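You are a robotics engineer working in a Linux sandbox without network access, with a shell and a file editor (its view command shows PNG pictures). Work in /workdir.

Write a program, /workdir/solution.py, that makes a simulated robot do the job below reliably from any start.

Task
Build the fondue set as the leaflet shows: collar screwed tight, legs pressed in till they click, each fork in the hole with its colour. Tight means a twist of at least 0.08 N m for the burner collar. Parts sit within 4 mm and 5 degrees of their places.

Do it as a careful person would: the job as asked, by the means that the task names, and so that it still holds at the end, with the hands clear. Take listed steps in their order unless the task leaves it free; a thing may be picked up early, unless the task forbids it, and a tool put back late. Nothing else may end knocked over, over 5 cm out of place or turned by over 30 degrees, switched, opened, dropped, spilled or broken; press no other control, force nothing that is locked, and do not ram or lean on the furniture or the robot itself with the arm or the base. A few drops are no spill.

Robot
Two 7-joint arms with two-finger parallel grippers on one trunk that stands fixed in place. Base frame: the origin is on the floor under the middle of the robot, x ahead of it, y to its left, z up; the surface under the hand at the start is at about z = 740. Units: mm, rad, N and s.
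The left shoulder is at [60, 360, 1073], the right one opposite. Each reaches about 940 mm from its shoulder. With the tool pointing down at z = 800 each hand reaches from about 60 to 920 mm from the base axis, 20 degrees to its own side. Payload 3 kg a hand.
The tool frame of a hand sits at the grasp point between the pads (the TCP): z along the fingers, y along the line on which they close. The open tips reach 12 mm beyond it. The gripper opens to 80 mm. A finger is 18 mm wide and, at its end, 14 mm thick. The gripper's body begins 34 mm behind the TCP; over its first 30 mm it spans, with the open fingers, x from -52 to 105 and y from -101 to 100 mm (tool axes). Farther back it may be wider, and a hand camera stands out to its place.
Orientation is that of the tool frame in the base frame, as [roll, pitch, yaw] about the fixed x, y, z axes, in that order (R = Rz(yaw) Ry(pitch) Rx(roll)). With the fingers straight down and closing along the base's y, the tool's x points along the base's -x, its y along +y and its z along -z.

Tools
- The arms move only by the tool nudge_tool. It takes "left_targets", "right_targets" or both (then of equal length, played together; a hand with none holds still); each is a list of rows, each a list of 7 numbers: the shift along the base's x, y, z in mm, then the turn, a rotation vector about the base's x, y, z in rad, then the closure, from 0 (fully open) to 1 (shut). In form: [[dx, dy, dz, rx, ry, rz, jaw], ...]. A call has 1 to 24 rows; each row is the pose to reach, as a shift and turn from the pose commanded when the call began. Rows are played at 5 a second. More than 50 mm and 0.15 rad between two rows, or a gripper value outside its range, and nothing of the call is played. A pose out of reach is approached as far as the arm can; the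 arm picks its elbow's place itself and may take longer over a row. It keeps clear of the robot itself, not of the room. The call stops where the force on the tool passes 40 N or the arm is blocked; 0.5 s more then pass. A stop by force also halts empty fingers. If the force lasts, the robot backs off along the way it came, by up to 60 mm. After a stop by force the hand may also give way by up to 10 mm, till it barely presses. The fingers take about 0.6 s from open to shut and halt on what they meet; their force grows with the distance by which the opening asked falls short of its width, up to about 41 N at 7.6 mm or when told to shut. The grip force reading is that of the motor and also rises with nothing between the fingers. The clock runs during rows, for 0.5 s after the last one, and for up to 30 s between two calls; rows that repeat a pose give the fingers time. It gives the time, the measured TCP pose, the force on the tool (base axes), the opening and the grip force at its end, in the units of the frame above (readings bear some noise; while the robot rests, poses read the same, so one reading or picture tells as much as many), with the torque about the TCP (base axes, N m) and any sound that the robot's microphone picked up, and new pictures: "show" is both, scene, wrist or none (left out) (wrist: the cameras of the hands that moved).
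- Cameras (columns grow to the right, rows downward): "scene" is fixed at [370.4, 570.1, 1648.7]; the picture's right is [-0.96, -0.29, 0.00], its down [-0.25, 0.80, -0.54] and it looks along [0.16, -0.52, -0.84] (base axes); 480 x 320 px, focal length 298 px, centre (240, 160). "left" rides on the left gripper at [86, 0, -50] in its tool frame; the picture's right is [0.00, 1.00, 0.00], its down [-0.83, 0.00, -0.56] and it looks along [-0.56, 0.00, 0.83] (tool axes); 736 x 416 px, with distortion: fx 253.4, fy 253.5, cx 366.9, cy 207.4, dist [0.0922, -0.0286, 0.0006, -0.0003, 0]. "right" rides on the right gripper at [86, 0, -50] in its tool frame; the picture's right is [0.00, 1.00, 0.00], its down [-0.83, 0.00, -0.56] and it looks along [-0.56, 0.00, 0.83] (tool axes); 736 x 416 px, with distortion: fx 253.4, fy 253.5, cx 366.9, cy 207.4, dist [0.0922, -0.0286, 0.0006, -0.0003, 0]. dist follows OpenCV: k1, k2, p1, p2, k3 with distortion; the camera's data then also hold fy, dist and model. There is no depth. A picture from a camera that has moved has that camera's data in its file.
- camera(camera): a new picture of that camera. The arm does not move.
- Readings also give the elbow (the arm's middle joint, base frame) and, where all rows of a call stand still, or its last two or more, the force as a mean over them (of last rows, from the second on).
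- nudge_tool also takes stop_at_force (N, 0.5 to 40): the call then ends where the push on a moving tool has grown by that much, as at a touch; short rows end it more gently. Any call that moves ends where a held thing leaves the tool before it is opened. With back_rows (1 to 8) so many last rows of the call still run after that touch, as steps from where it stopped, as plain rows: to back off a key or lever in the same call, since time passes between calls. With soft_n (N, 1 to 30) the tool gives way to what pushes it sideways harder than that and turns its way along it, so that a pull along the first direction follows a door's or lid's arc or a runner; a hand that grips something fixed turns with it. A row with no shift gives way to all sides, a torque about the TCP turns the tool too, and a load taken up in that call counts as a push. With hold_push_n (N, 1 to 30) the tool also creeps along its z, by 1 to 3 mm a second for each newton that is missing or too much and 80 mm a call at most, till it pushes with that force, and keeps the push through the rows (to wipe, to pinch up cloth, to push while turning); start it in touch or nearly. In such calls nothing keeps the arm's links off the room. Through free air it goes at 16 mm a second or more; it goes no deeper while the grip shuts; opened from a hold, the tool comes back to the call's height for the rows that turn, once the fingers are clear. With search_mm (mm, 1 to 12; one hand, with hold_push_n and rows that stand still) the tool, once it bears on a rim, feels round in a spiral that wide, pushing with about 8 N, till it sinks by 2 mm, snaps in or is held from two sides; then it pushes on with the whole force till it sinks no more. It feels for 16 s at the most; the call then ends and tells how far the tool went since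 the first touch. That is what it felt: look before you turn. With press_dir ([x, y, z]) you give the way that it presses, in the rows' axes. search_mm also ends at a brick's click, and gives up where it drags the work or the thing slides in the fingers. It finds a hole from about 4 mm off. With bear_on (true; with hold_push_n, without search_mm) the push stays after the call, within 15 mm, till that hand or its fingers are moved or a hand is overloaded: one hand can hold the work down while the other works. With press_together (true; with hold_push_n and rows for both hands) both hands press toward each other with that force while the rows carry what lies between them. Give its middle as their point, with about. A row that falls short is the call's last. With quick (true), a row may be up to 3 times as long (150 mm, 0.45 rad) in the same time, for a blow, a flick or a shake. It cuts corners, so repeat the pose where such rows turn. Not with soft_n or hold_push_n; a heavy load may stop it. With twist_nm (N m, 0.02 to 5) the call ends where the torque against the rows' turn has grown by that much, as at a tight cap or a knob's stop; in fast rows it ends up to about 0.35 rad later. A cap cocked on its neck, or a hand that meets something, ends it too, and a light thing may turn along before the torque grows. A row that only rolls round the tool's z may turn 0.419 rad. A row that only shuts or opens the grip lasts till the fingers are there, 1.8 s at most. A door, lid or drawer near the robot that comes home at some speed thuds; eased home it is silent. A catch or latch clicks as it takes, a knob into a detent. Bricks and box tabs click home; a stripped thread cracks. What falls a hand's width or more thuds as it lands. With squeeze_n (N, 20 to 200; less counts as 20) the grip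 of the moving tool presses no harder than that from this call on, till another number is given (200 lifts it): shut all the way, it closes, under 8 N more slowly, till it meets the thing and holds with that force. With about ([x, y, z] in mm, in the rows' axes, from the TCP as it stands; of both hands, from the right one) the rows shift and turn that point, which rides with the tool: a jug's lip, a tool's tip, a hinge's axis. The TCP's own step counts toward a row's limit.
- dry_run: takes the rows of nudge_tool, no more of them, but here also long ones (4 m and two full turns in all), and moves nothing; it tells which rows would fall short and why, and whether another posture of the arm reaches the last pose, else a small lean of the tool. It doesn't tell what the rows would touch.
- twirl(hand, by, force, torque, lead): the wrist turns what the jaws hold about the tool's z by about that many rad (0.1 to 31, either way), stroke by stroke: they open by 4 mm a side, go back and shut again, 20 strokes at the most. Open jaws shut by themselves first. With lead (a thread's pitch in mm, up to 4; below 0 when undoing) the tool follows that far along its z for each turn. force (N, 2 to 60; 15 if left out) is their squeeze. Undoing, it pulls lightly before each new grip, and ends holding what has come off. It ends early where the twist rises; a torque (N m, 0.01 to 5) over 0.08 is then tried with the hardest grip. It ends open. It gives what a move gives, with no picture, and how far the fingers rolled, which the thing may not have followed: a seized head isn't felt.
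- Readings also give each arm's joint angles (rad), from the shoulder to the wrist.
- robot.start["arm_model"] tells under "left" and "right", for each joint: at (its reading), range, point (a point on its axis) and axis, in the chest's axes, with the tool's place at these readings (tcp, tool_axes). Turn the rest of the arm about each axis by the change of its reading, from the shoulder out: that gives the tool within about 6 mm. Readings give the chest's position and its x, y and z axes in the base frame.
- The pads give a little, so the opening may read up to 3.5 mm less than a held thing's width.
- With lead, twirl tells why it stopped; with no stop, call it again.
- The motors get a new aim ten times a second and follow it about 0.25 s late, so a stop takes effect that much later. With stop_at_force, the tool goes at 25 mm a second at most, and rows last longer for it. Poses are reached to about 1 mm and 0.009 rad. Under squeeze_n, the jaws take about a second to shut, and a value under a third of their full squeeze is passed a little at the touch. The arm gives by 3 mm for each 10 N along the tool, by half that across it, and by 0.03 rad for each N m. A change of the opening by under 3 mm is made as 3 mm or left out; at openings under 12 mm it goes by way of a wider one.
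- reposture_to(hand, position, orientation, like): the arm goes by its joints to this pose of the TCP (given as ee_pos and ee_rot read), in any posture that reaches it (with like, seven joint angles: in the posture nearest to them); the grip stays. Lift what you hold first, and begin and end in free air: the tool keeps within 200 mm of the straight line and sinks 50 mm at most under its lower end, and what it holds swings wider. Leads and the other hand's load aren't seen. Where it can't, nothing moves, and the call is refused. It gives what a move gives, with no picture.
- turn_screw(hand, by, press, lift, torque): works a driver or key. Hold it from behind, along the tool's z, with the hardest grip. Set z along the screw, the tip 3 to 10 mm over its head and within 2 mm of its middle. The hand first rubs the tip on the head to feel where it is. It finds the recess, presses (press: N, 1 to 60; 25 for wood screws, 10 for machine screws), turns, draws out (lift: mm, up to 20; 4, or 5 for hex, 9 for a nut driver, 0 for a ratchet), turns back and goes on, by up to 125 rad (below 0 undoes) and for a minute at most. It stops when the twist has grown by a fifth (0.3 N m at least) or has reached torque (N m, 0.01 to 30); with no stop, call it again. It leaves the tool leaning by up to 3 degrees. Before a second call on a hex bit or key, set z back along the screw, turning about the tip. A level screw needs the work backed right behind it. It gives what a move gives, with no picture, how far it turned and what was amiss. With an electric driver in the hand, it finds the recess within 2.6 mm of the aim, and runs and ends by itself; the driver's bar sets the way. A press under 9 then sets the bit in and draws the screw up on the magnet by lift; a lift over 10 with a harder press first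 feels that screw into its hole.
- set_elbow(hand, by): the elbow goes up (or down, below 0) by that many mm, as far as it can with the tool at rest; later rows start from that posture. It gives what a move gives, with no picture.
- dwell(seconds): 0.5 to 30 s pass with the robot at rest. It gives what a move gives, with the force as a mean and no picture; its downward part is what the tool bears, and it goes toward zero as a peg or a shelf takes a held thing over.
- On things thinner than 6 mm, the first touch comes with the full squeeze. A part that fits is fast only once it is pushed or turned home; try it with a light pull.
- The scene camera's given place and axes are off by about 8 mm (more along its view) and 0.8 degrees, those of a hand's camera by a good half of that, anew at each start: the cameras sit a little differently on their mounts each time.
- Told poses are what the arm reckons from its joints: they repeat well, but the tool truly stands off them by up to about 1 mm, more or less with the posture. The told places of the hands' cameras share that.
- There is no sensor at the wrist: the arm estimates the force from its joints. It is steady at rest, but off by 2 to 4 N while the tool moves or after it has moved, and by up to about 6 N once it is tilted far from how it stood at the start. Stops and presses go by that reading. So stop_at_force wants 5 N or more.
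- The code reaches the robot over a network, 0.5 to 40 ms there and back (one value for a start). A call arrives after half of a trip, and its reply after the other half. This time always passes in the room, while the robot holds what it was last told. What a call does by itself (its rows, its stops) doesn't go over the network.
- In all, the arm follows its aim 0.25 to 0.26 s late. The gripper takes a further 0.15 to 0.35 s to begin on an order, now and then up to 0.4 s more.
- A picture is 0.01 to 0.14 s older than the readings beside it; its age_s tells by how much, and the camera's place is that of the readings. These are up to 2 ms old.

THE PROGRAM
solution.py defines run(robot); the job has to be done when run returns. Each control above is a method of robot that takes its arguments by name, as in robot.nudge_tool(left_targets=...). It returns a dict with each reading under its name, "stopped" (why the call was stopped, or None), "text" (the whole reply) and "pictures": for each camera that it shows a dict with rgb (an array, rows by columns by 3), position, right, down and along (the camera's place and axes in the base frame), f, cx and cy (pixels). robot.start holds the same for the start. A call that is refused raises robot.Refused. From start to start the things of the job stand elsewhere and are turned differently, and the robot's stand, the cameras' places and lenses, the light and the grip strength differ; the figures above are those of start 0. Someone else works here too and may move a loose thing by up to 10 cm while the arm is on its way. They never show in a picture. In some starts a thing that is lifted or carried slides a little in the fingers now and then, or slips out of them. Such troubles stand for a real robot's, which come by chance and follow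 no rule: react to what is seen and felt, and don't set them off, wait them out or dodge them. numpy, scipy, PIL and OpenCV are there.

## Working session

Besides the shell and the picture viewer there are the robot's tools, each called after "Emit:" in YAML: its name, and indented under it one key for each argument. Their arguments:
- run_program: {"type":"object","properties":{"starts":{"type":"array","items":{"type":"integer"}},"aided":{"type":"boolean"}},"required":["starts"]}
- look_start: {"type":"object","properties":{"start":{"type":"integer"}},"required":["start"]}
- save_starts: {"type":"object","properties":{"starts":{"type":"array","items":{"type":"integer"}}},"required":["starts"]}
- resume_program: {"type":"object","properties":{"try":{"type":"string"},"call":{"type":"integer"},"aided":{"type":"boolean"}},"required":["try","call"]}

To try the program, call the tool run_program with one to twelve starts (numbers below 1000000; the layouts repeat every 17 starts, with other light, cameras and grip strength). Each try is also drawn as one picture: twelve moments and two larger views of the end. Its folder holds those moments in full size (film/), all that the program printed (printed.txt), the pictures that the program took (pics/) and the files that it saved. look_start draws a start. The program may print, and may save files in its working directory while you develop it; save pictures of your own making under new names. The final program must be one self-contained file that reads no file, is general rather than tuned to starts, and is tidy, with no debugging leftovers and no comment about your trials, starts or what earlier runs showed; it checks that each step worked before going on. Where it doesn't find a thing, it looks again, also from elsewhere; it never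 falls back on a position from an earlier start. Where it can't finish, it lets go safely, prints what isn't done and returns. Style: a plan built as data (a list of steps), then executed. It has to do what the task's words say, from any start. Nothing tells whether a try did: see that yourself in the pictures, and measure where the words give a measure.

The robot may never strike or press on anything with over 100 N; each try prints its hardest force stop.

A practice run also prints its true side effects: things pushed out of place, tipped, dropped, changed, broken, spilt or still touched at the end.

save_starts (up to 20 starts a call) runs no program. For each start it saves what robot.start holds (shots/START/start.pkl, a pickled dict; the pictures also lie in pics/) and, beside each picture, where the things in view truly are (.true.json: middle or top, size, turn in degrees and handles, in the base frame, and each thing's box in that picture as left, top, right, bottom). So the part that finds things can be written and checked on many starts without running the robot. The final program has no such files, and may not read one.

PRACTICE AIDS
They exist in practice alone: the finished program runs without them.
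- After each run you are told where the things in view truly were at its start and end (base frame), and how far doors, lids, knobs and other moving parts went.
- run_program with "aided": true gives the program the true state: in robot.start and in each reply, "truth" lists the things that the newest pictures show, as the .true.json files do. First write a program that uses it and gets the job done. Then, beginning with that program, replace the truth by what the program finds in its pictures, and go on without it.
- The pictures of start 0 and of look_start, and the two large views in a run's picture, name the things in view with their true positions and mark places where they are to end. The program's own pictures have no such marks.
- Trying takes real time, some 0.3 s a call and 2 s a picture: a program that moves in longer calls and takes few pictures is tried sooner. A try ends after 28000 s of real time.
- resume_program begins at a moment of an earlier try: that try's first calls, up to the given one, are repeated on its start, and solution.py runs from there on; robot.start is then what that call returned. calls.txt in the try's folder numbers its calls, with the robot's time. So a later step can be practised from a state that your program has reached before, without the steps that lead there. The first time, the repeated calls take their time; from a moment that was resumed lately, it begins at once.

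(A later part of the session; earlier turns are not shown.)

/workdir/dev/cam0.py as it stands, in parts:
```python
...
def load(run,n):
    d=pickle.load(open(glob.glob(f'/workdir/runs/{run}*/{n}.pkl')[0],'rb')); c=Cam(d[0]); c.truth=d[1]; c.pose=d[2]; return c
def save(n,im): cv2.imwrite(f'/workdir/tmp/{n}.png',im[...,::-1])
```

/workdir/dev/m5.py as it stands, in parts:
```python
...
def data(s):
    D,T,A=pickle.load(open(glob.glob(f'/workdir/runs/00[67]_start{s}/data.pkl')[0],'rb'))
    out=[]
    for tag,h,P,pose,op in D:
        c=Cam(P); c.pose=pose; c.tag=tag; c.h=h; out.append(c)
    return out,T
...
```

View /workdir/tmp/a.png

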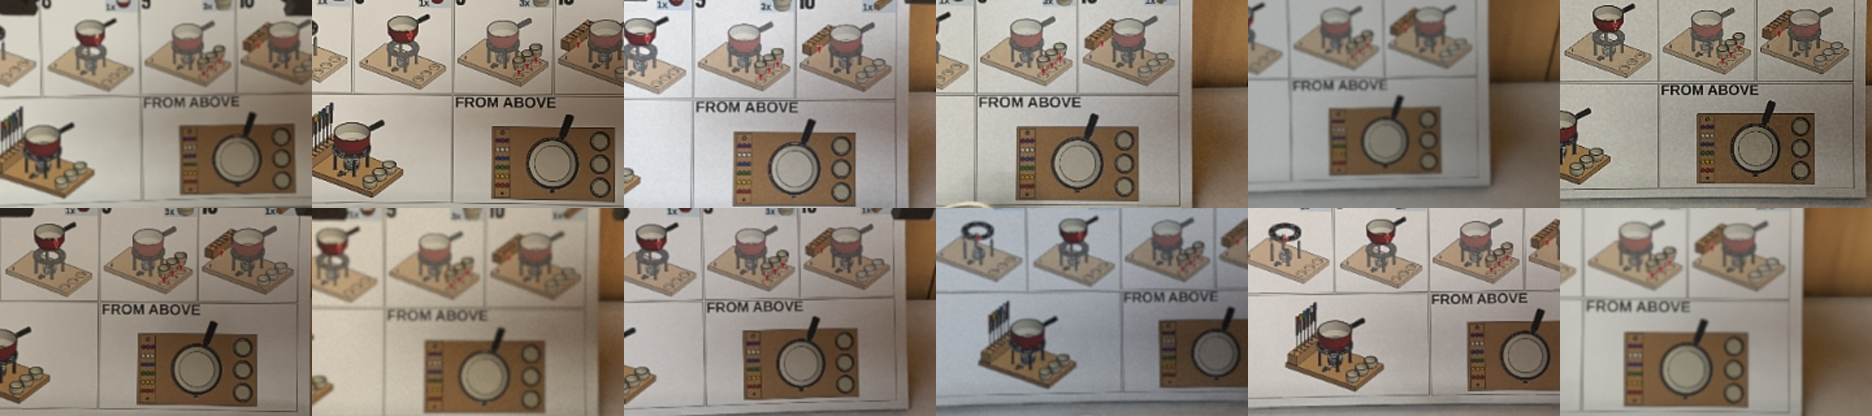

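```bash
cd /workdir; ls; cat src/00_head.py; ls src dev tmp runs
```

```text
dev
pics
runs
shots
solution.py
src
start0
tmp
"""Builds the fondue set in the order of its leaflet.

The hand cameras are calibrated on the board, every part is found by matching a model of its edges
and colours, and PLAN (at the end of the file) is then worked off step by step.
Lengths are in mm, angles in rad, forces in N. A pose is a 4 x 4 matrix.
"""
from dataclasses import dataclass, field
from functools import cached_property
from itertools import product

import cv2
import numpy as np
from scipy.spatial import cKDTree
from scipy.spatial.transform import Rotation

X, Y, Z = np.eye(3)


class Trouble(Exception):
    """An action did not come out as it should."""


# ------------------------------------------------------------------------------------------ geometry

def shift(x=0.0, y=0.0, z=0.0):
    """Translation; the arguments may be arrays, which gives a stack of poses."""
    offset = np.stack(np.broadcast_arrays(x, y, z), -1)
    pose = np.tile(np.eye(4), offset.shape[:-1] + (1, 1))
    pose[..., :3, 3] = offset
    return pose


def turn(axis, angle=1.0):
    """Rotation by the vector axis * angle; an array of angles gives a stack of poses."""
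    vector = np.asarray(angle, float)[..., None] * np.asarray(axis, float)
    pose = np.tile(np.eye(4), vector.shape[:-1] + (1, 1))
    pose[..., :3, :3] = Rotation.from_rotvec(vector.reshape(-1, 3)).as_matrix().reshape(vector.shape + (3,))
    return pose


def inverse(pose):
    return np.linalg.inv(pose)


def apply(pose, points):
    return rotate(pose, points) + pose[..., None, :3, 3]


def rotate(pose, vectors):
    return np.asarray(vectors) @ np.swapaxes(pose[..., :3, :3], -1, -2)


def spot(pose):
    return pose[..., :3, 3]


def length(vectors):
    return np.linalg.norm(vectors, axis=-1)


def unit(vectors):
    return vectors / np.maximum(length(vectors), 1e-9)[..., None]


def wrap(angle):
    return (angle + np.pi) % (2 * np.pi) - np.pi


def turn_between(start, end):
    """Rotation vector, in base axes, that takes one orientation to the other."""
    return Rotation.from_matrix(end[..., :3, :3] @ np.swapaxes(start[..., :3, :3], -1, -2)).as_rotvec()


def heading(pose):
    """The turn about the vertical that is left of a pose once its lean is taken out."""
    return np.arctan2(pose[..., 1, 0] - pose[..., 0, 1], pose[..., 0, 0] + pose[..., 1, 1])


def lean(pose):
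    return np.arccos(np.clip(pose[..., 2, 2], -1, 1))


def nudged(pose, offset, rotation=(0, 0, 0), pivot=None):
    """The pose turned about a pivot (its own origin by default) and shifted, both in base axes."""
    pivot = spot(pose) if pivot is None else pivot
    return shift(*(pivot + offset)) @ turn(rotation) @ shift(*-pivot) @ pose


def spread_over(start, end, gap):
    return np.linspace(start, end, max(2, int(np.ceil(np.max(length(np.atleast_1d(np.subtract(end, start)))) / gap)) + 1))


def box_skin(low, high, gap=5.0):
    """Points on the surface of a box."""
    grid = np.stack(np.meshgrid(*(spread_over(a, b, gap) for a, b in zip(low, high))), -1).reshape(-1, 3)
    return grid[(np.isclose(grid, low) | np.isclose(grid, high)).any(1)]


def hoop(radius, z, count, x=0.0, y=0.0, first=0.0):
    angle = first + np.arange(count) * 2 * np.pi / count
    return np.c_[x + radius * np.cos(angle), y + radius * np.sin(angle), np.full(count, float(z))]


def lathe_skin(*profile, gap=5.0):
    """Points on the surface that a profile of (radius, z) corners sweeps about the z axis."""
    outline = np.concatenate([spread_over(a, b, gap) for a, b in zip(profile, profile[1:])])
    return np.concatenate([hoop(r, z, int(2 * np.pi * r / gap) + 1) for r, z in outline])


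DOWN = turn(Y, np.pi)
dev:
base0.py
cal0.pkl
cals.pkl
cam0.py
e1.py
e2.py
e3.py
e4.py
m1.py
m2.py
m3.py
m4.py
m5.py
meas.py

runs:
002_start1
003_start0
004_start0
005_start0
006_start0
006_start1
006_start2
006_start3
006_start4
006_start5
006_start6
006_start7
006_start8
007_start10
007_start11
007_start12
007_start13
007_start14
007_start15
007_start16
007_start9

src:
00_head.py

tmp:
a.png
b.png
fing.pkl
l0.png
l1.png
leaf.png
mont.py
s1.png
s2.png
s3.png
s4.png
```

```bash
cd /workdir; cat dev/meas.py; cat dev/m5.py; cat dev/base0.py; cat dev/e4.py
```

```text
from cam0 import *
from base0 import Rot,rv,Rz,rpy,DOWN
from scipy.optimize import least_squares
from scipy.ndimage import map_coordinates
import copy
np.set_printoptions(precision=2,suppress=True,linewidth=200)
def circ(x,y,z,r,n=48,vis=0):
    a=np.arange(n)*2*np.pi/n; d=np.c_[np.cos(a),np.sin(a),0*a]
    return np.c_[np.array([x,y,z])+r*d, np.c_[-d[:,1],d[:,0],0*a], d*vis, 0*a]
def line(a,b,n=20,vis=(0,0,0),r=0):
    a=np.array(a,float);b=np.array(b,float);t=((np.arange(n)+.5)/n)[:,None]
    return np.c_[a+(b-a)*t,np.tile((b-a)/np.linalg.norm(b-a),(n,1)),np.tile(vis,(n,1)),np.full(n,r)]
def rod(a,b,r,n=12): return np.r_[line(a,b,n,r=r),line(a,b,n,r=-r)]
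def place(M,p,R,c):
    X=M[:,:3]@R.T+p; T=M[:,3:6]@R.T; N=M[:,6:9]@R.T; v=c.c-X
    s=np.cross(T,v); d=np.linalg.norm(s,axis=1,keepdims=True); s/=d; r=M[:,9:10]
    X=X+r*s*np.sqrt(1-np.minimum((r/d)**2,.9))+np.cross(s,T)*r*r/d
    return X,T,(N*v).sum(1)>=0
def corr(c,e,mode='cam'):
    c=copy.copy(c)
    if mode=='tool':
        p,R=c.pose; c.c=p+R@np.array([86,0,-50.]); c.R=np.array([[0,1,0],[-.8274,0,-.5616],[-.5616,0,.8274]])@R.T
    c.c=c.c+c.R.T@e[:3]; c.R=rv(np.array(e[3:])/100).T@c.R; return c
def edges(c,X,T,vis,w,vmax=285):
    if not hasattr(c,'L'): c.L=cv2.GaussianBlur(c.rgb.astype(np.float32),(0,0),0.6)
    u=c.proj(X); t=c.proj(X+.1*T)-u; t/=np.linalg.norm(t,axis=1,keepdims=True); n=np.c_[t[:,1],-t[:,0]]
    s=np.arange(-w-1,w+1.01,.25); q=(u[:,None]+s[None,:,None]*n[:,None]).astype(np.float32)
    I=sum(cv2.remap(c.L,(q+k*t[:,None])[...,0].astype(np.float32),(q+k*t[:,None])[...,1].astype(np.float32),cv2.INTER_CUBIC) for k in(-1,0,1))/3
    g=np.linalg.norm(I[:,4:]-I[:,:-4],axis=2); s=s[2:-2]
    k=np.argmax((g*np.exp(-.5*(s/w)**2))[:,2:-2],1)+2
    i=np.arange(len(k))
    for _ in range(3): k=np.clip(k+(g[i,np.minimum(k+1,len(s)-1)]>g[i,k])-(g[i,k-1]>g[i,k]).astype(int),2,len(s)-3)
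    a,b,d=g[i,k-2],g[i,k],g[i,k+2]; off=s[k]+.25*(a-d)/np.minimum(a-2*b+d,-1e-6)
    ok=vis&(b>=a)&(b>=d)&(b>3)&(u[:,0]>8)&(u[:,0]<728)&(u[:,1]>8)&((u[:,1]<vmax)|((abs(u[:,0]-367)<85)&(u[:,1]<385)))&((X-c.c)@c.R[2]>30)&(np.abs(((X-c.c)@c.R[0])/((X-c.c)@c.R[2]))<1.5)
    return u+n*off[:,None],n,ok,b
def fit(x0,fn,ws=(8,5,3,2,1.5),prior=None,verb=True):
    x=np.array(x0,float)
    for w in ws:
        obs=[edges(c,*place(M,p,R,c),w) for c,M,p,R in fn(x)]
        def res(x): 
            r=[(((c.proj(place(M,p,R,c)[0])-u)*n).sum(1)*np.minimum(b/12,1))[ok] for (c,M,p,R),(u,n,ok,b) in zip(fn(x),obs)]
            return np.concatenate(r+[(x-x0)*0.01]+([prior(x)] if prior else []))
        s=least_squares(res,x,loss='cauchy',f_scale=w/5,x_scale=1.,max_nfev=15); x=s.x
    if verb: print('mad',round(float(np.median(abs(s.fun))),3),len(s.fun))
    return x
def draw(items,name,s=3,pad=15,cols=3,size=None):
    ims=[]
    for c,M,p,R in items:
        X,T,vis=place(M,p,R,c); u=c.proj(X)[vis]; u=u[(u>0).all(1)&(u<[736,416]).all(1)]
        if not len(u): continue
        lo=np.maximum(u.min(0)-pad,0).astype(int); hi=np.minimum(u.max(0)+pad,[736,416]).astype(int)
        k=(size or 420)/max(hi-lo); im=cv2.resize(c.rgb[lo[1]:hi[1],lo[0]:hi[0]],None,fx=k,fy=k,interpolation=cv2.INTER_CUBIC)
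        for q in (u-lo+.5)*k-.5: cv2.circle(im,tuple(int(v) for v in q*16),14,(0,255,0),-1,cv2.LINE_AA,4)
        o=np.zeros((size or 420,size or 420,3),np.uint8); o[:im.shape[0],:im.shape[1]]=im[:len(o),:len(o)]; ims.append(o[::-1,::-1])
    while len(ims)%cols: ims.append(ims[0]*0)
    o=np.vstack([np.hstack(ims[i:i+cols]) for i in range(0,len(ims),cols)])
    if name: save(name,o)
    return o
from meas import *
def data(s):
    D,T,A=pickle.load(open(glob.glob(f'/workdir/runs/00[67]_start{s}/data.pkl')[0],'rb'))
    out=[]
    for tag,h,P,pose,op in D:
        c=Cam(P); c.pose=pose; c.tag=tag; c.h=h; out.append(c)
    return out,T
def board(g=(45.3,7.85,27.2,25.2,-135,66,0,0)):
    a,rb,rc,rr,ry,rx,oy,ox=g
    return np.concatenate([circ(ox+sx*a,oy+sy*a,0,rb,20) for sx in(-1,1) for sy in(-1,1)]+[circ(ox,oy,0,rc)]+[circ(k*rx,ry,0,rr) for k in(-1,0,1)]+[line([105,-175,0],[105,175,0],30,(1,0,30)),line([-105,-175,0],[-105,175,0],30,(-1,0,30)),line([-105,175,0],[105,175,0],20,(0,1,30)),line([-105,-175,0],[105,-175,0],20,(0,-1,30))])
if __name__=='__main__':
  M=board(); ims=[]; fing=[]; C={}
  for s in range(17):
    D,T=data(s); B=[t for t in T if t['name']=='fondue board'][0]
    V=[c for c in D if c.tag=='cal']
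    fn=lambda x:[(corr(c,x[4:10] if c.h=='left' else x[10:16],'tool'),M,x[:3],Rz(np.radians(x[3]))) for c in V]
    x=fit([*B['centre'][:2],765.5,B['yaw']+90]+[0]*12,fn,ws=(14,12,10,8,5,3,2,1.5),verb=False); C[s]=x
    print(s,x[:4]-[*B['centre'][:2],765.5,B['yaw']+90],x[4:10],x[10:16])
    c=[c for c in D if c.tag=='leaf'][0]
    ims.append(cv2.resize(c.rgb[130:290,250:490][::-1,::-1],None,fx=1.3,fy=1.3,interpolation=cv2.INTER_CUBIC))
    for h,e in (('left',x[4:10]),('right',x[10:16])):
        c=corr([c for c in V if c.h==h][2],e,'tool'); p,R=c.pose
        fing.append(c.plane(p+R@[0,0,0],R[:,1],-R[:,2],130,60,.2).astype(float))
  pickle.dump(C,open('cals.pkl','wb'))
  save('a',np.vstack([np.hstack(ims[i:i+6]) for i in (0,6)]))
  pickle.dump(fing,open('../tmp/fing.pkl','wb'))
import numpy as np, cv2, json, pickle, os
from scipy.spatial.transform import Rotation as Rot

def rpy(r): return Rot.from_euler('xyz', r).as_matrix()
def rv(v): return Rot.from_rotvec(v).as_matrix()
def Rz(a): return rv([0,0,a])
def Ry(a): return rv([0,a,0])
def Rx(a): return rv([a,0,0])
DOWN=np.diag([-1.,1,-1])
CAM=np.array([86.,0,-50]); ALONG=np.array([-0.5616,0,0.8274])
class Bot:
    def __init__(s,robot):
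        s.r=robot; s.last=robot.start; s.jaw={'left':0.,'right':0.}
        s.cmd={h:s.pose(h) for h in ('left','right')}
    def pose(s,h): return np.array(s.last[h+'_ee_pos'],float), rpy(s.last[h+'_ee_rot'])
    def rows(s,h,p,R,jaw,step=45,turn=0.14):
        p0,R0=s.cmd[h]
        d=np.array(p,float)-p0; w=Rot.from_matrix(R@R0.T).as_rotvec()
        n=max(1,int(np.ceil(max(np.linalg.norm(d)/step,np.linalg.norm(w)/turn))))
        return [[*(d*k/n),*(w*k/n),jaw] for k in range(1,n+1)]
    def move(s,h,p=None,R=None,jaw=None,step=45,turn=0.14,**kw):
        if p is None: p=s.cmd[h][0]
        if R is None: R=s.cmd[h][1]
        if jaw is not None: s.jaw[h]=jaw
        while True:
            rows=s.rows(h,p,R,s.jaw[h],step,turn); part=[[float(x) for x in r] for r in rows[:24]]
            r=s.r.nudge_tool(**{h+'_targets':part},**kw); s.last={**s.last,**r}
            s.cmd[h]=(s.cmd[h][0]+part[-1][:3], rv(part[-1][3:6])@s.cmd[h][1])
            if r['stopped'] or np.linalg.norm(s.pose(h)[0]-s.cmd[h][0])>3:
                print('STOP',r['stopped'],np.round(s.pose(h)[0]-s.cmd[h][0])); s.cmd[h]=s.pose(h); return r
            if len(rows)<=24: return r
    def snap(s,h,name=None):
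        r=s.r.camera(camera=h); P=r['pictures'][h]
        if name: pickle.dump((P,r.get('truth'),s.pose(h) if h!='scene' else None),open(name+'.pkl','wb'))
        return P
    def campose(s,h,c,R,**kw):
        return s.move(h,np.array(c,float)-R@CAM,R,**kw)
def both(b,L,Rr):
    rows={h:b.rows(h,*t,0.0) for h,t in (('left',L),('right',Rr))}
    n=max(map(len,rows.values()))+2
    for h in rows: rows[h]=[[float(x) for x in r] for r in rows[h]+[rows[h][-1]]*(n-len(rows[h]))]
    r=b.r.nudge_tool(left_targets=rows['left'],right_targets=rows['right'],show='wrist'); b.last=r; b.cmd={'left':L,'right':Rr}
    return r
def cp(c,tilt,yaw=0):
    R=Rz(yaw)@Ry(tilt)@DOWN; return np.array(c,float)-R@CAM,R
def run(robot):
    b=Bot(robot); D=[]; T={}
    def keep(tag,h,r):
        D.append((tag,h,r['pictures'][h],b.pose(h),b.last[h+'_opening']))
        for t in r.get('truth',[]): T[(t['name'],tuple(t['centre']))]=t
    for x,z,tilt,yl,yr in [(430,1050,.25,400,-200),(600,1060,-.05,400,-200),(600,1060,-.05,90,-540),(430,1050,.25,90,-540)]:
        r=both(b,cp([x,yl,z],tilt),cp([x,yr,z],tilt))
        for h in('left','right'): keep('survey',h,r)
    B=np.array([t for t in T.values() if t['name']=='fondue board'][0]['centre'])
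    def look(h,tag,tgt,dist,tilt=0.,yaw=0.):
        R=Rz(yaw)@Ry(tilt)@DOWN; c=np.array(tgt,float)-dist*(R@ALONG)
        b.campose(h,c,R); keep(tag,h,b.move(h,show='wrist'))
    for h in ['left','right']:
        s=1 if h=='left' else -1
        az=np.arctan2(B[1]-s*360,B[0]-60)
        for yaw,tilt,d in [(0,-0.35,280),(-s*1.2,0.0,250),(0,0.3,250),(s*1.2,0.,250)]:
            look(h,'cal',B+[-20,s*40,0],d,tilt,az+yaw)
        if h=='right':
            look(h,'leaf',[B[0]+290,B[1]-120,820],260,-0.45)
        b.move(h,[450,s*450,1050],DOWN)
    pickle.dump((D,list(T.values()),robot.start['arm_model']),open('data.pkl','wb'))
```

```bash
cd /workdir; cat dev/cam0.py; ls shots/0 shots/0/pics runs/006_start0 runs/005_start0 runs/004_start0 | head -150; python3 -c "
import pickle
D,T,A=pickle.load(open('runs/006_start0/data.pkl','rb'))
for t in T: print(t)
print(A)
print({k:(v if k!='rgb' else v.shape) for k,v in D[0][2].items()})
"
```

```text
import numpy as np, cv2, pickle, glob
class Cam:
    def __init__(s,P):
        s.rgb=P['rgb']; s.c=np.array(P['position'],float)
        M=np.array([P['right'],P['down'],P['along']],float); u,_,v=np.linalg.svd(M); s.R=u@v
        s.K=np.array([[P['f'],0,P['cx']],[0,P.get('fy',P['f']),P['cy']],[0,0,1.]]); s.d=np.array(P.get('dist',np.zeros(5)),float)
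    def proj(s,X):
        X=np.asarray(X,float); q=(X-s.c)@s.R.T; x=q[...,0]/q[...,2]; y=q[...,1]/q[...,2]
        k1,k2,p1,p2,k3=s.d; r2=x*x+y*y; g=1+k1*r2+k2*r2*r2+k3*r2**3
        xd=x*g+2*p1*x*y+p2*(r2+2*x*x); yd=y*g+p1*(r2+2*y*y)+2*p2*x*y
        return np.stack([s.K[0,0]*xd+s.K[0,2],s.K[1,1]*yd+s.K[1,2]],-1)
    def ray(s,uv):
        uv=np.asarray(uv,float); n=cv2.undistortPointsIter(uv.reshape(-1,1,2),s.K,s.d,None,None,(3,50,1e-9)).reshape(-1,2)
        return (np.c_[n,np.ones(len(n))]@s.R).reshape(*uv.shape[:-1],3)
    def hit(s,uv,z):
        d=s.ray(uv); return s.c+d*((z-s.c[2])/d[...,2:3])
    def plane(s,o,ex,ey,w,h,res):
        u,v=np.meshgrid((np.arange(int(w/res))+.5)*res-w/2,(np.arange(int(h/res))+.5)*res-h/2)
        X=np.asarray(o,float)+u[...,None]*np.asarray(ex,float)+v[...,None]*np.asarray(ey,float); m=s.proj(X).astype(np.float32)
        return cv2.remap(s.rgb,m[...,0],m[...,1],cv2.INTER_CUBIC)
def load(run,n):
    d=pickle.load(open(glob.glob(f'/workdir/runs/{run}*/{n}.pkl')[0],'rb')); c=Cam(d[0]); c.truth=d[1]; c.pose=d[2]; return c
def save(n,im): cv2.imwrite(f'/workdir/tmp/{n}.png',im[...,::-1])
runs/004_start0:
boardC_0.pkl
boardC_t.pkl
boardL_0.pkl
boardL_s.pkl
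boardL_t.pkl
boardR_0.pkl
boardR_t.pkl
bowl_0.pkl
bowl_s.pkl
bowl_t.pkl
calls.txt
collar_0.pkl
collar_s.pkl
collar_t.pkl
cup_0.pkl
cup_s.pkl
cup_t.pkl
film
film.png
forks_0.pkl
forks_s.pkl
forks_t.pkl
legs_0.pkl
legs_s.pkl
legs_t.pkl
lf0.pkl
lf1.pkl
lf2.pkl
lf3.pkl
lf4.pkl
lf5.pkl
lf6.pkl
lf7.pkl
lf8.pkl
pb_0.pkl
pb_s.pkl
pb_t.pkl
pics
pot_0.pkl
pot_s.pkl
pot_t.pkl
printed.txt
rail_0.pkl
rail_s.pkl
rail_t.pkl
ring_0.pkl
ring_s.pkl
ring_t.pkl
snuf_0.pkl
snuf_s.pkl
snuf_t.pkl
solution.py

runs/005_start0:
cal_left0.pkl
cal_left0_L.pkl
cal_left1.pkl
cal_left1_L.pkl
cal_left2.pkl
cal_left2_L.pkl
cal_left3.pkl
cal_left3_L.pkl
cal_left4.pkl
cal_left4_L.pkl
cal_left5.pkl
cal_left5_L.pkl
cal_right0.pkl
cal_right0_L.pkl
cal_right1.pkl
cal_right1_L.pkl
cal_right2.pkl
cal_right2_L.pkl
cal_right3.pkl
cal_right3_L.pkl
cal_right4.pkl
cal_right4_L.pkl
cal_right5.pkl
cal_right5_L.pkl
calls.txt
film
film.png
g0.pkl
g0_L.pkl
g1.pkl
g1_L.pkl
g2.pkl
g2_L.pkl
g3.pkl
g3_L.pkl
g4.pkl
g4_L.pkl
g4own.pkl
g5.pkl
g5_L.pkl
legs_0.pkl
legs_0_L.pkl
legs_s.pkl
legs_s_L.pkl
legs_t.pkl
legs_t_L.pkl
pics
printed.txt
solution.py

runs/006_start0:
calls.txt
data.pkl
film
film.png
pics
printed.txt
solution.py

shots/0:
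pics
start.pkl

shots/0/pics:
000_left.json
000_left.png
000_left.true.json
000_right.json
000_right.png
000_right.true.json
000_scene.json
000_scene.png
000_scene.true.json
{'name': 'fondue board', 'centre': [667.0, -30.0, 761.0], 'size': [350.0, 210.0, 42.0], 'yaw': -89.0, 'tilt': 0, 'foot_top_z': [740.0, 782.0]}
{'name': 'burner bowl', 'centre': [495.0, -261.0, 753.0], 'size': [53.0, 112.0, 27.0], 'yaw': -99.0, 'tilt': 0, 'foot_top_z': [740.0, 767.0]}
{'name': 'fuel cup', 'centre': [461.0, -187.0, 756.0], 'size': [44.0, 44.0, 33.0], 'yaw': -175.0, 'tilt': 0, 'foot_top_z': [740.0, 773.0]}
{'name': 'snuffer', 'centre': [471.0, -9.0, 753.0], 'size': [35.0, 35.0, 26.0], 'yaw': -75.0, 'tilt': 0, 'foot_top_z': [740.0, 766.0]}
{'name': 'pot ring', 'centre': [518.0, -458.0, 748.0], 'size': [152.0, 152.0, 17.0], 'yaw': -22.0, 'tilt': 0, 'foot_top_z': [740.0, 757.0]}
{'name': 'cheese pot', 'centre': [766.0, -388.0, 778.0], 'size': [144.0, 223.0, 76.0], 'yaw': 90.0, 'tilt': 0, 'foot_top_z': [740.0, 816.0]}
{'name': 'fork rail', 'centre': [745.0, 340.0, 762.0], 'size': [44.0, 200.0, 45.0], 'yaw': -177.0, 'tilt': 0, 'foot_top_z': [740.0, 785.0]}
{'name': 'red dipping fork', 'centre': [531.0, 318.0, 760.0], 'size': [13.0, 13.0, 215.0], 'yaw': -95.0, 'tilt': 90, 'foot_top_z': [752.0, 768.0]}
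{'name': 'yellow dipping fork', 'centre': [540.0, 420.0, 760.0], 'size': [13.0, 13.0, 215.0], 'yaw': -95.0, 'tilt': 90, 'foot_top_z': [752.0, 768.0]}
{'name': 'green dipping fork', 'centre': [526.0, 250.0, 760.0], 'size': [13.0, 13.0, 215.0], 'yaw': -95.0, 'tilt': 90, 'foot_top_z': [752.0, 768.0]}
{'name': 'blue dipping fork', 'centre': [537.0, 386.0, 760.0], 'size': [13.0, 13.0, 215.0], 'yaw': -95.0, 'tilt': 90, 'foot_top_z': [752.0, 768.0]}
{'name': 'white dipping fork', 'centre': [529.0, 284.0, 760.0], 'size': [13.0, 13.0, 215.0], 'yaw': -95.0, 'tilt': 90, 'foot_top_z': [752.0, 768.0]}
{'name': 'purple dipping fork', 'centre': [534.0, 352.0, 760.0], 'size': [13.0, 13.0, 215.0], 'yaw': -95.0, 'tilt': 90, 'foot_top_z': [752.0, 768.0]}
{'name': 'pickle bowl', 'centre': [826.0, 214.0, 761.0], 'size': [56.0, 53.0, 42.0], 'yaw': -136.0, 'tilt': 0, 'foot_top_z': [740.0, 782.0]}
{'name': 'pickle bowl', 'centre': [846.0, 87.0, 761.0], 'size': [56.0, 53.0, 42.0], 'yaw': 131.0, 'tilt': 0, 'foot_top_z': [740.0, 782.0]}
{'name': 'pickle bowl', 'centre': [839.0, -168.0, 761.0], 'size': [56.0, 53.0, 42.0], 'yaw': -43.0, 'tilt': 0, 'foot_top_z': [740.0, 782.0]}
{'name': 'burner collar', 'centre': [474.0, -108.0, 752.0], 'size': [59.0, 56.0, 25.0], 'yaw': 62.0, 'tilt': 0, 'foot_top_z': [740.0, 765.0]}
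{'name': 'stand leg', 'centre': [475.0, 161.0, 800.0], 'size': [13.0, 13.0, 107.0], 'yaw': -86.0, 'tilt': 0, 'foot_top_z': [747.0, 854.0]}
{'name': 'stand leg', 'centre': [477.0, 125.0, 800.0], 'size': [13.0, 13.0, 107.0], 'yaw': -86.0, 'tilt': 0, 'foot_top_z': [747.0, 854.0]}
{'left': {'at': [0.19827, -0.34243, 0.14696, 2.3911, 0.0555, 1.09101, 0.31119], 'range': [[-2.86234, 2.86234], [-1.72788, 1.72788], [-2.86234, 2.86234], [0.10472, 3.03687], [-2.86234, 2.86234], [-0.57596, 3.12414], [-3.64774, 2.07694]], 'point': [[60.0, 360.0, 0.0], [60.0, 360.0, 0.0], [-44.0, 380.9, 297.7], [29.0, 353.9, 325.1], [388.0, 233.7, 220.5], [388.0, 233.7, 220.5], [471.6, 206.8, 113.5]], 'axis': [[0.0, 0.0, -1.0], [0.1969, 0.9804, 0.0], [0.3292, -0.0661, -0.9419], [0.3301, 0.9427, 0.0492], [-0.8441, 0.2714, 0.4624], [0.3061, 0.952, 0.0], [0.0008, -0.0003, 1.0]], 'slides': [False, False, False, False, False, False, False], 'tcp': [471.6, 206.8, 13.5], 'tool_axes': [[-1.0, 0.0, 0.0008], [0.0, 1.0, 0.0003], [-0.0008, 0.0003, -1.0]]}, 'right': {'at': [0.20455, -0.18658, 0.11327, 2.48343, 0.0274, 0.84422, 0.29688], 'range': [[-2.86234, 2.86234], [-1.72788, 1.72788], [-2.86234, 2.86234], [0.10472, 3.03687], [-2.86234, 2.86234], [-0.57596, 3.12414], [-3.64774, 2.07694]], 'point': [[60.0, -360.0, 0.0], [60.0, -360.0, 0.0], [2.6, -371.9, 310.5], [79.6, -346.4, 325.7], [405.6, -244.1, 132.1], [405.6, -244.1, 132.1], [489.7, -218.4, 25.1]], 'axis': [[0.0, 0.0, 1.0], [-0.2031, 0.9792, 0.0], [-0.1817, -0.0377, 0.9826], [-0.3105, 0.9503, -0.021], [0.7144, 0.2188, -0.6646], [-0.2933, 0.956, -0.0005], [-0.0002, -0.0006, -1.0]], 'slides': [False, False, False, False, False, False, False], 'tcp': [489.7, -218.5, -74.9], 'tool_axes': [[-1.0, -0.0007, 0.0002], [-0.0007, 1.0, -0.0006], [-0.0002, -0.0006, -1.0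]]}}
{'position': array([ 429.2,  399.5, 1051.1]), 'right': array([-1.8e-03,  1.0e+00, -2.0e-04]), 'down': array([0.9405, 0.0018, 0.3399]), 'along': array([ 3.399e-01,  5.000e-04, -9.405e-01]), 'f': 253.4, 'cx': 366.9, 'cy': 207.4, 'fy': 253.5, 'dist': array([ 0.0922, -0.0286,  0.0006, -0.0003,  0.    ]), 'model': 'radial', 'age_s': 0.015, 'rgb': (416, 736, 3)}
```

View /workdir/start0/pics/000_scene.png

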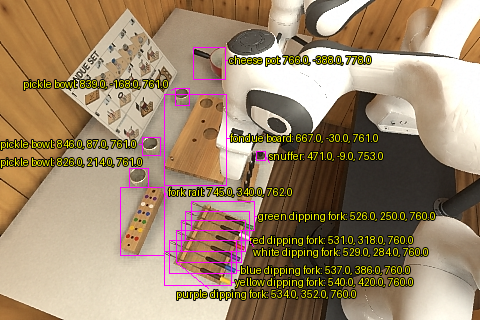

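```bash
cd /workdir/dev; cat > v1.py <<'E'
from m5 import *
import sys
s=int(sys.argv[1]); tag=sys.argv[2]
D,T=data(s)
V=[c for c in D if c.tag==tag]
ims=[c.rgb[::-1,::-1] for c in V]
save('a',np.vstack([np.hstack(ims[i:i+2]) for i in range(0,len(ims),2)]))
E
python3 v1.py 0 survey
```

```text
(no output)
```

View /workdir/tmp/a.png

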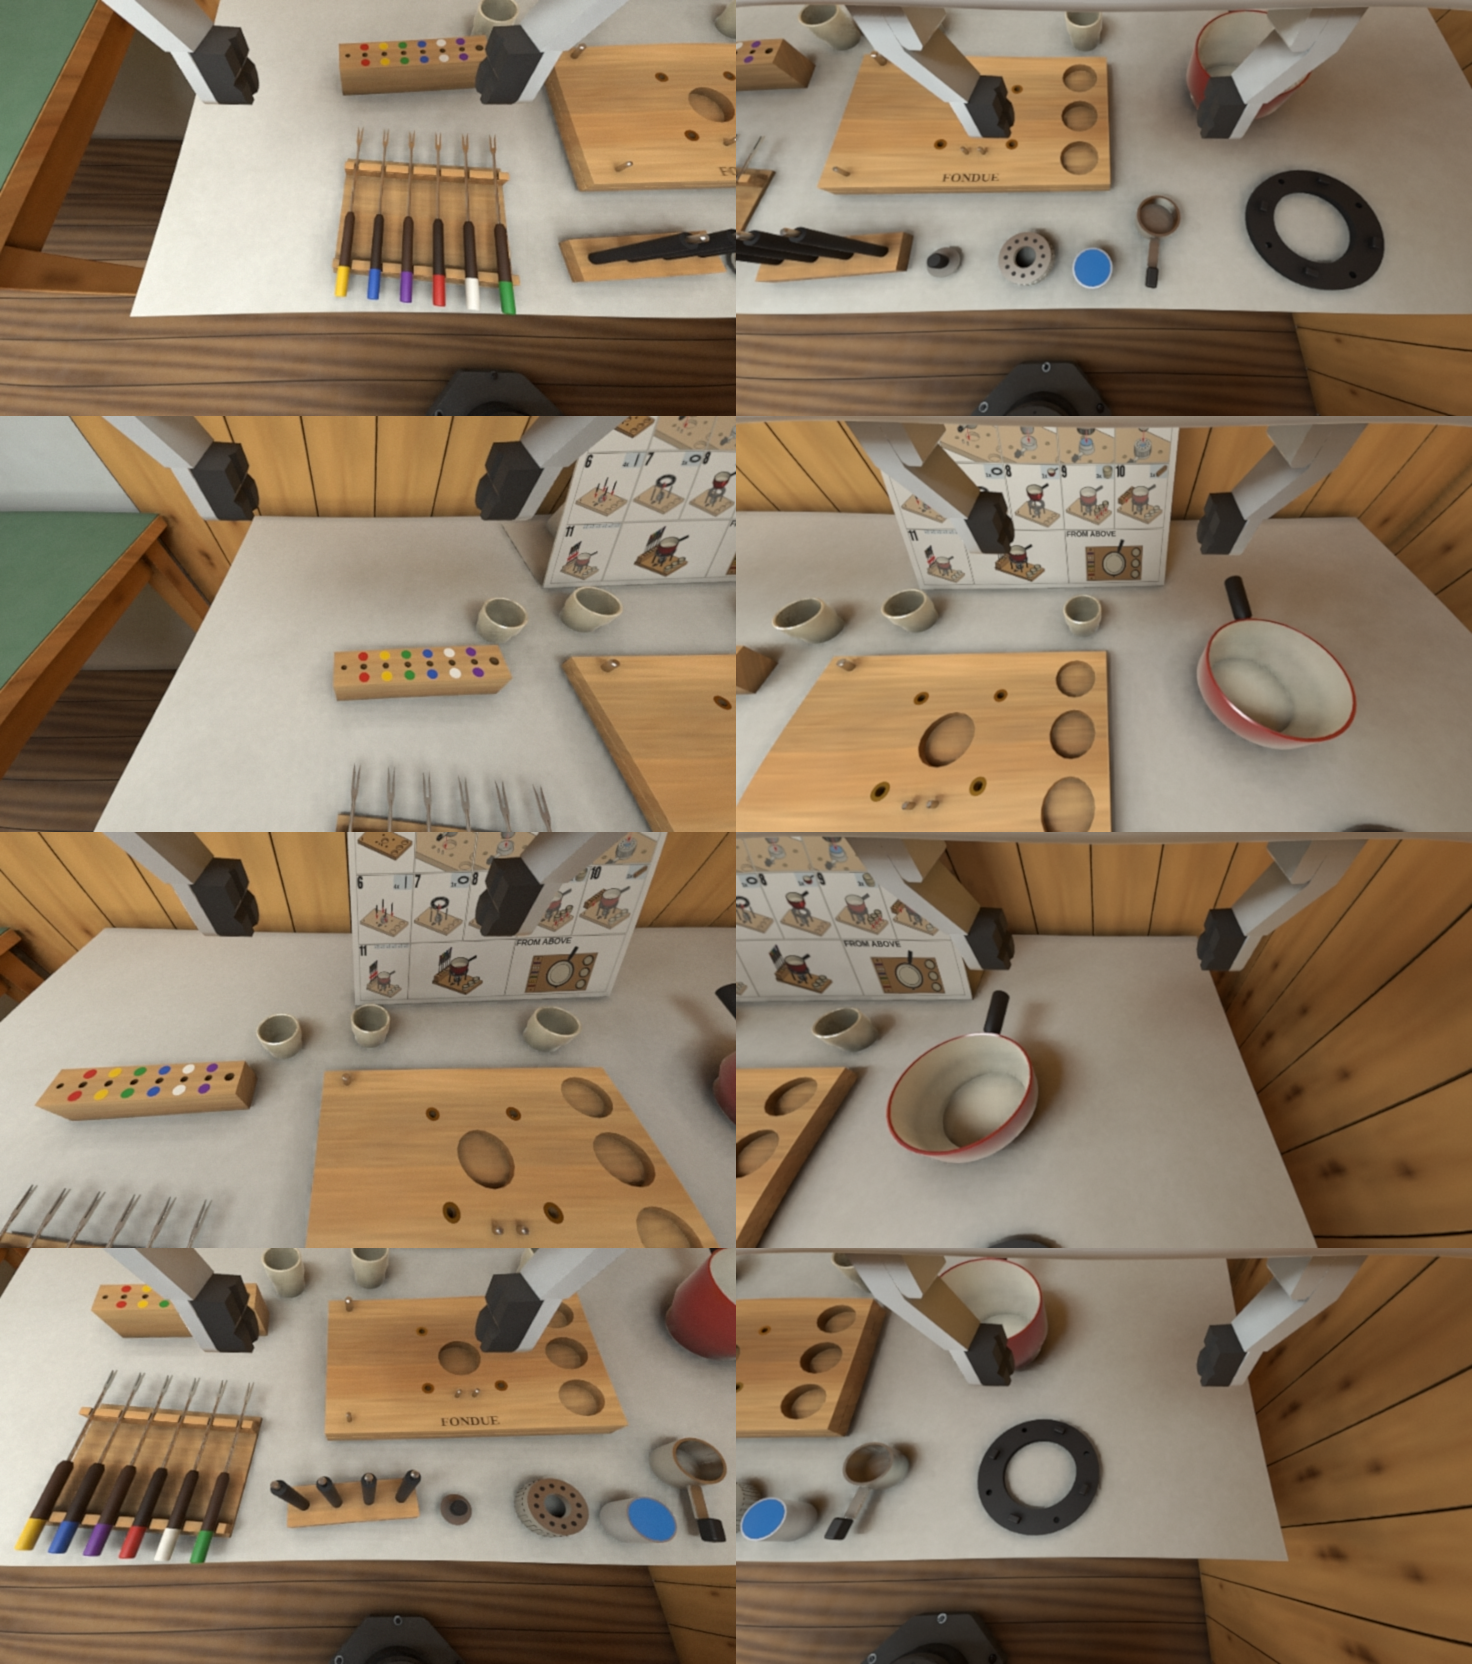

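```bash
cd /workdir/dev; cat > v2.py <<'E'
from meas import *
ims=[]
for n in ['bowl','cup','collar','snuf','legs','pb','pot','ring','rail','forks']:
    for t in 'st':
        c=load('005' if n=='legs' else '004',f'{n}_{t}')
        k=90 if n in('bowl','cup','collar','snuf','pb') else 170
        im=c.rgb[207-k:207+k,367-k:367+k][::-1,::-1]
        ims.append(cv2.resize(im,(300,300),interpolation=cv2.INTER_CUBIC))
save('a',np.vstack([np.hstack(ims[i:i+5]) for i in range(0,20,5)]))
ims=[]
for s in range(17):
    D,T,A=pickle.load(open(glob.glob(f'/workdir/runs/00[67]_start{s}/data.pkl')[0],'rb'))
    ims.append(cv2.resize(D[5][2]['rgb'][::-1,::-1],None,fx=.4,fy=.4,interpolation=cv2.INTER_AREA))
ims+= [ims[0]*0]*3
save('b',np.vstack([np.hstack(ims[i:i+5]) for i in range(0,20,5)]))
E
python3 v2.py
```

```text
(no output)
```

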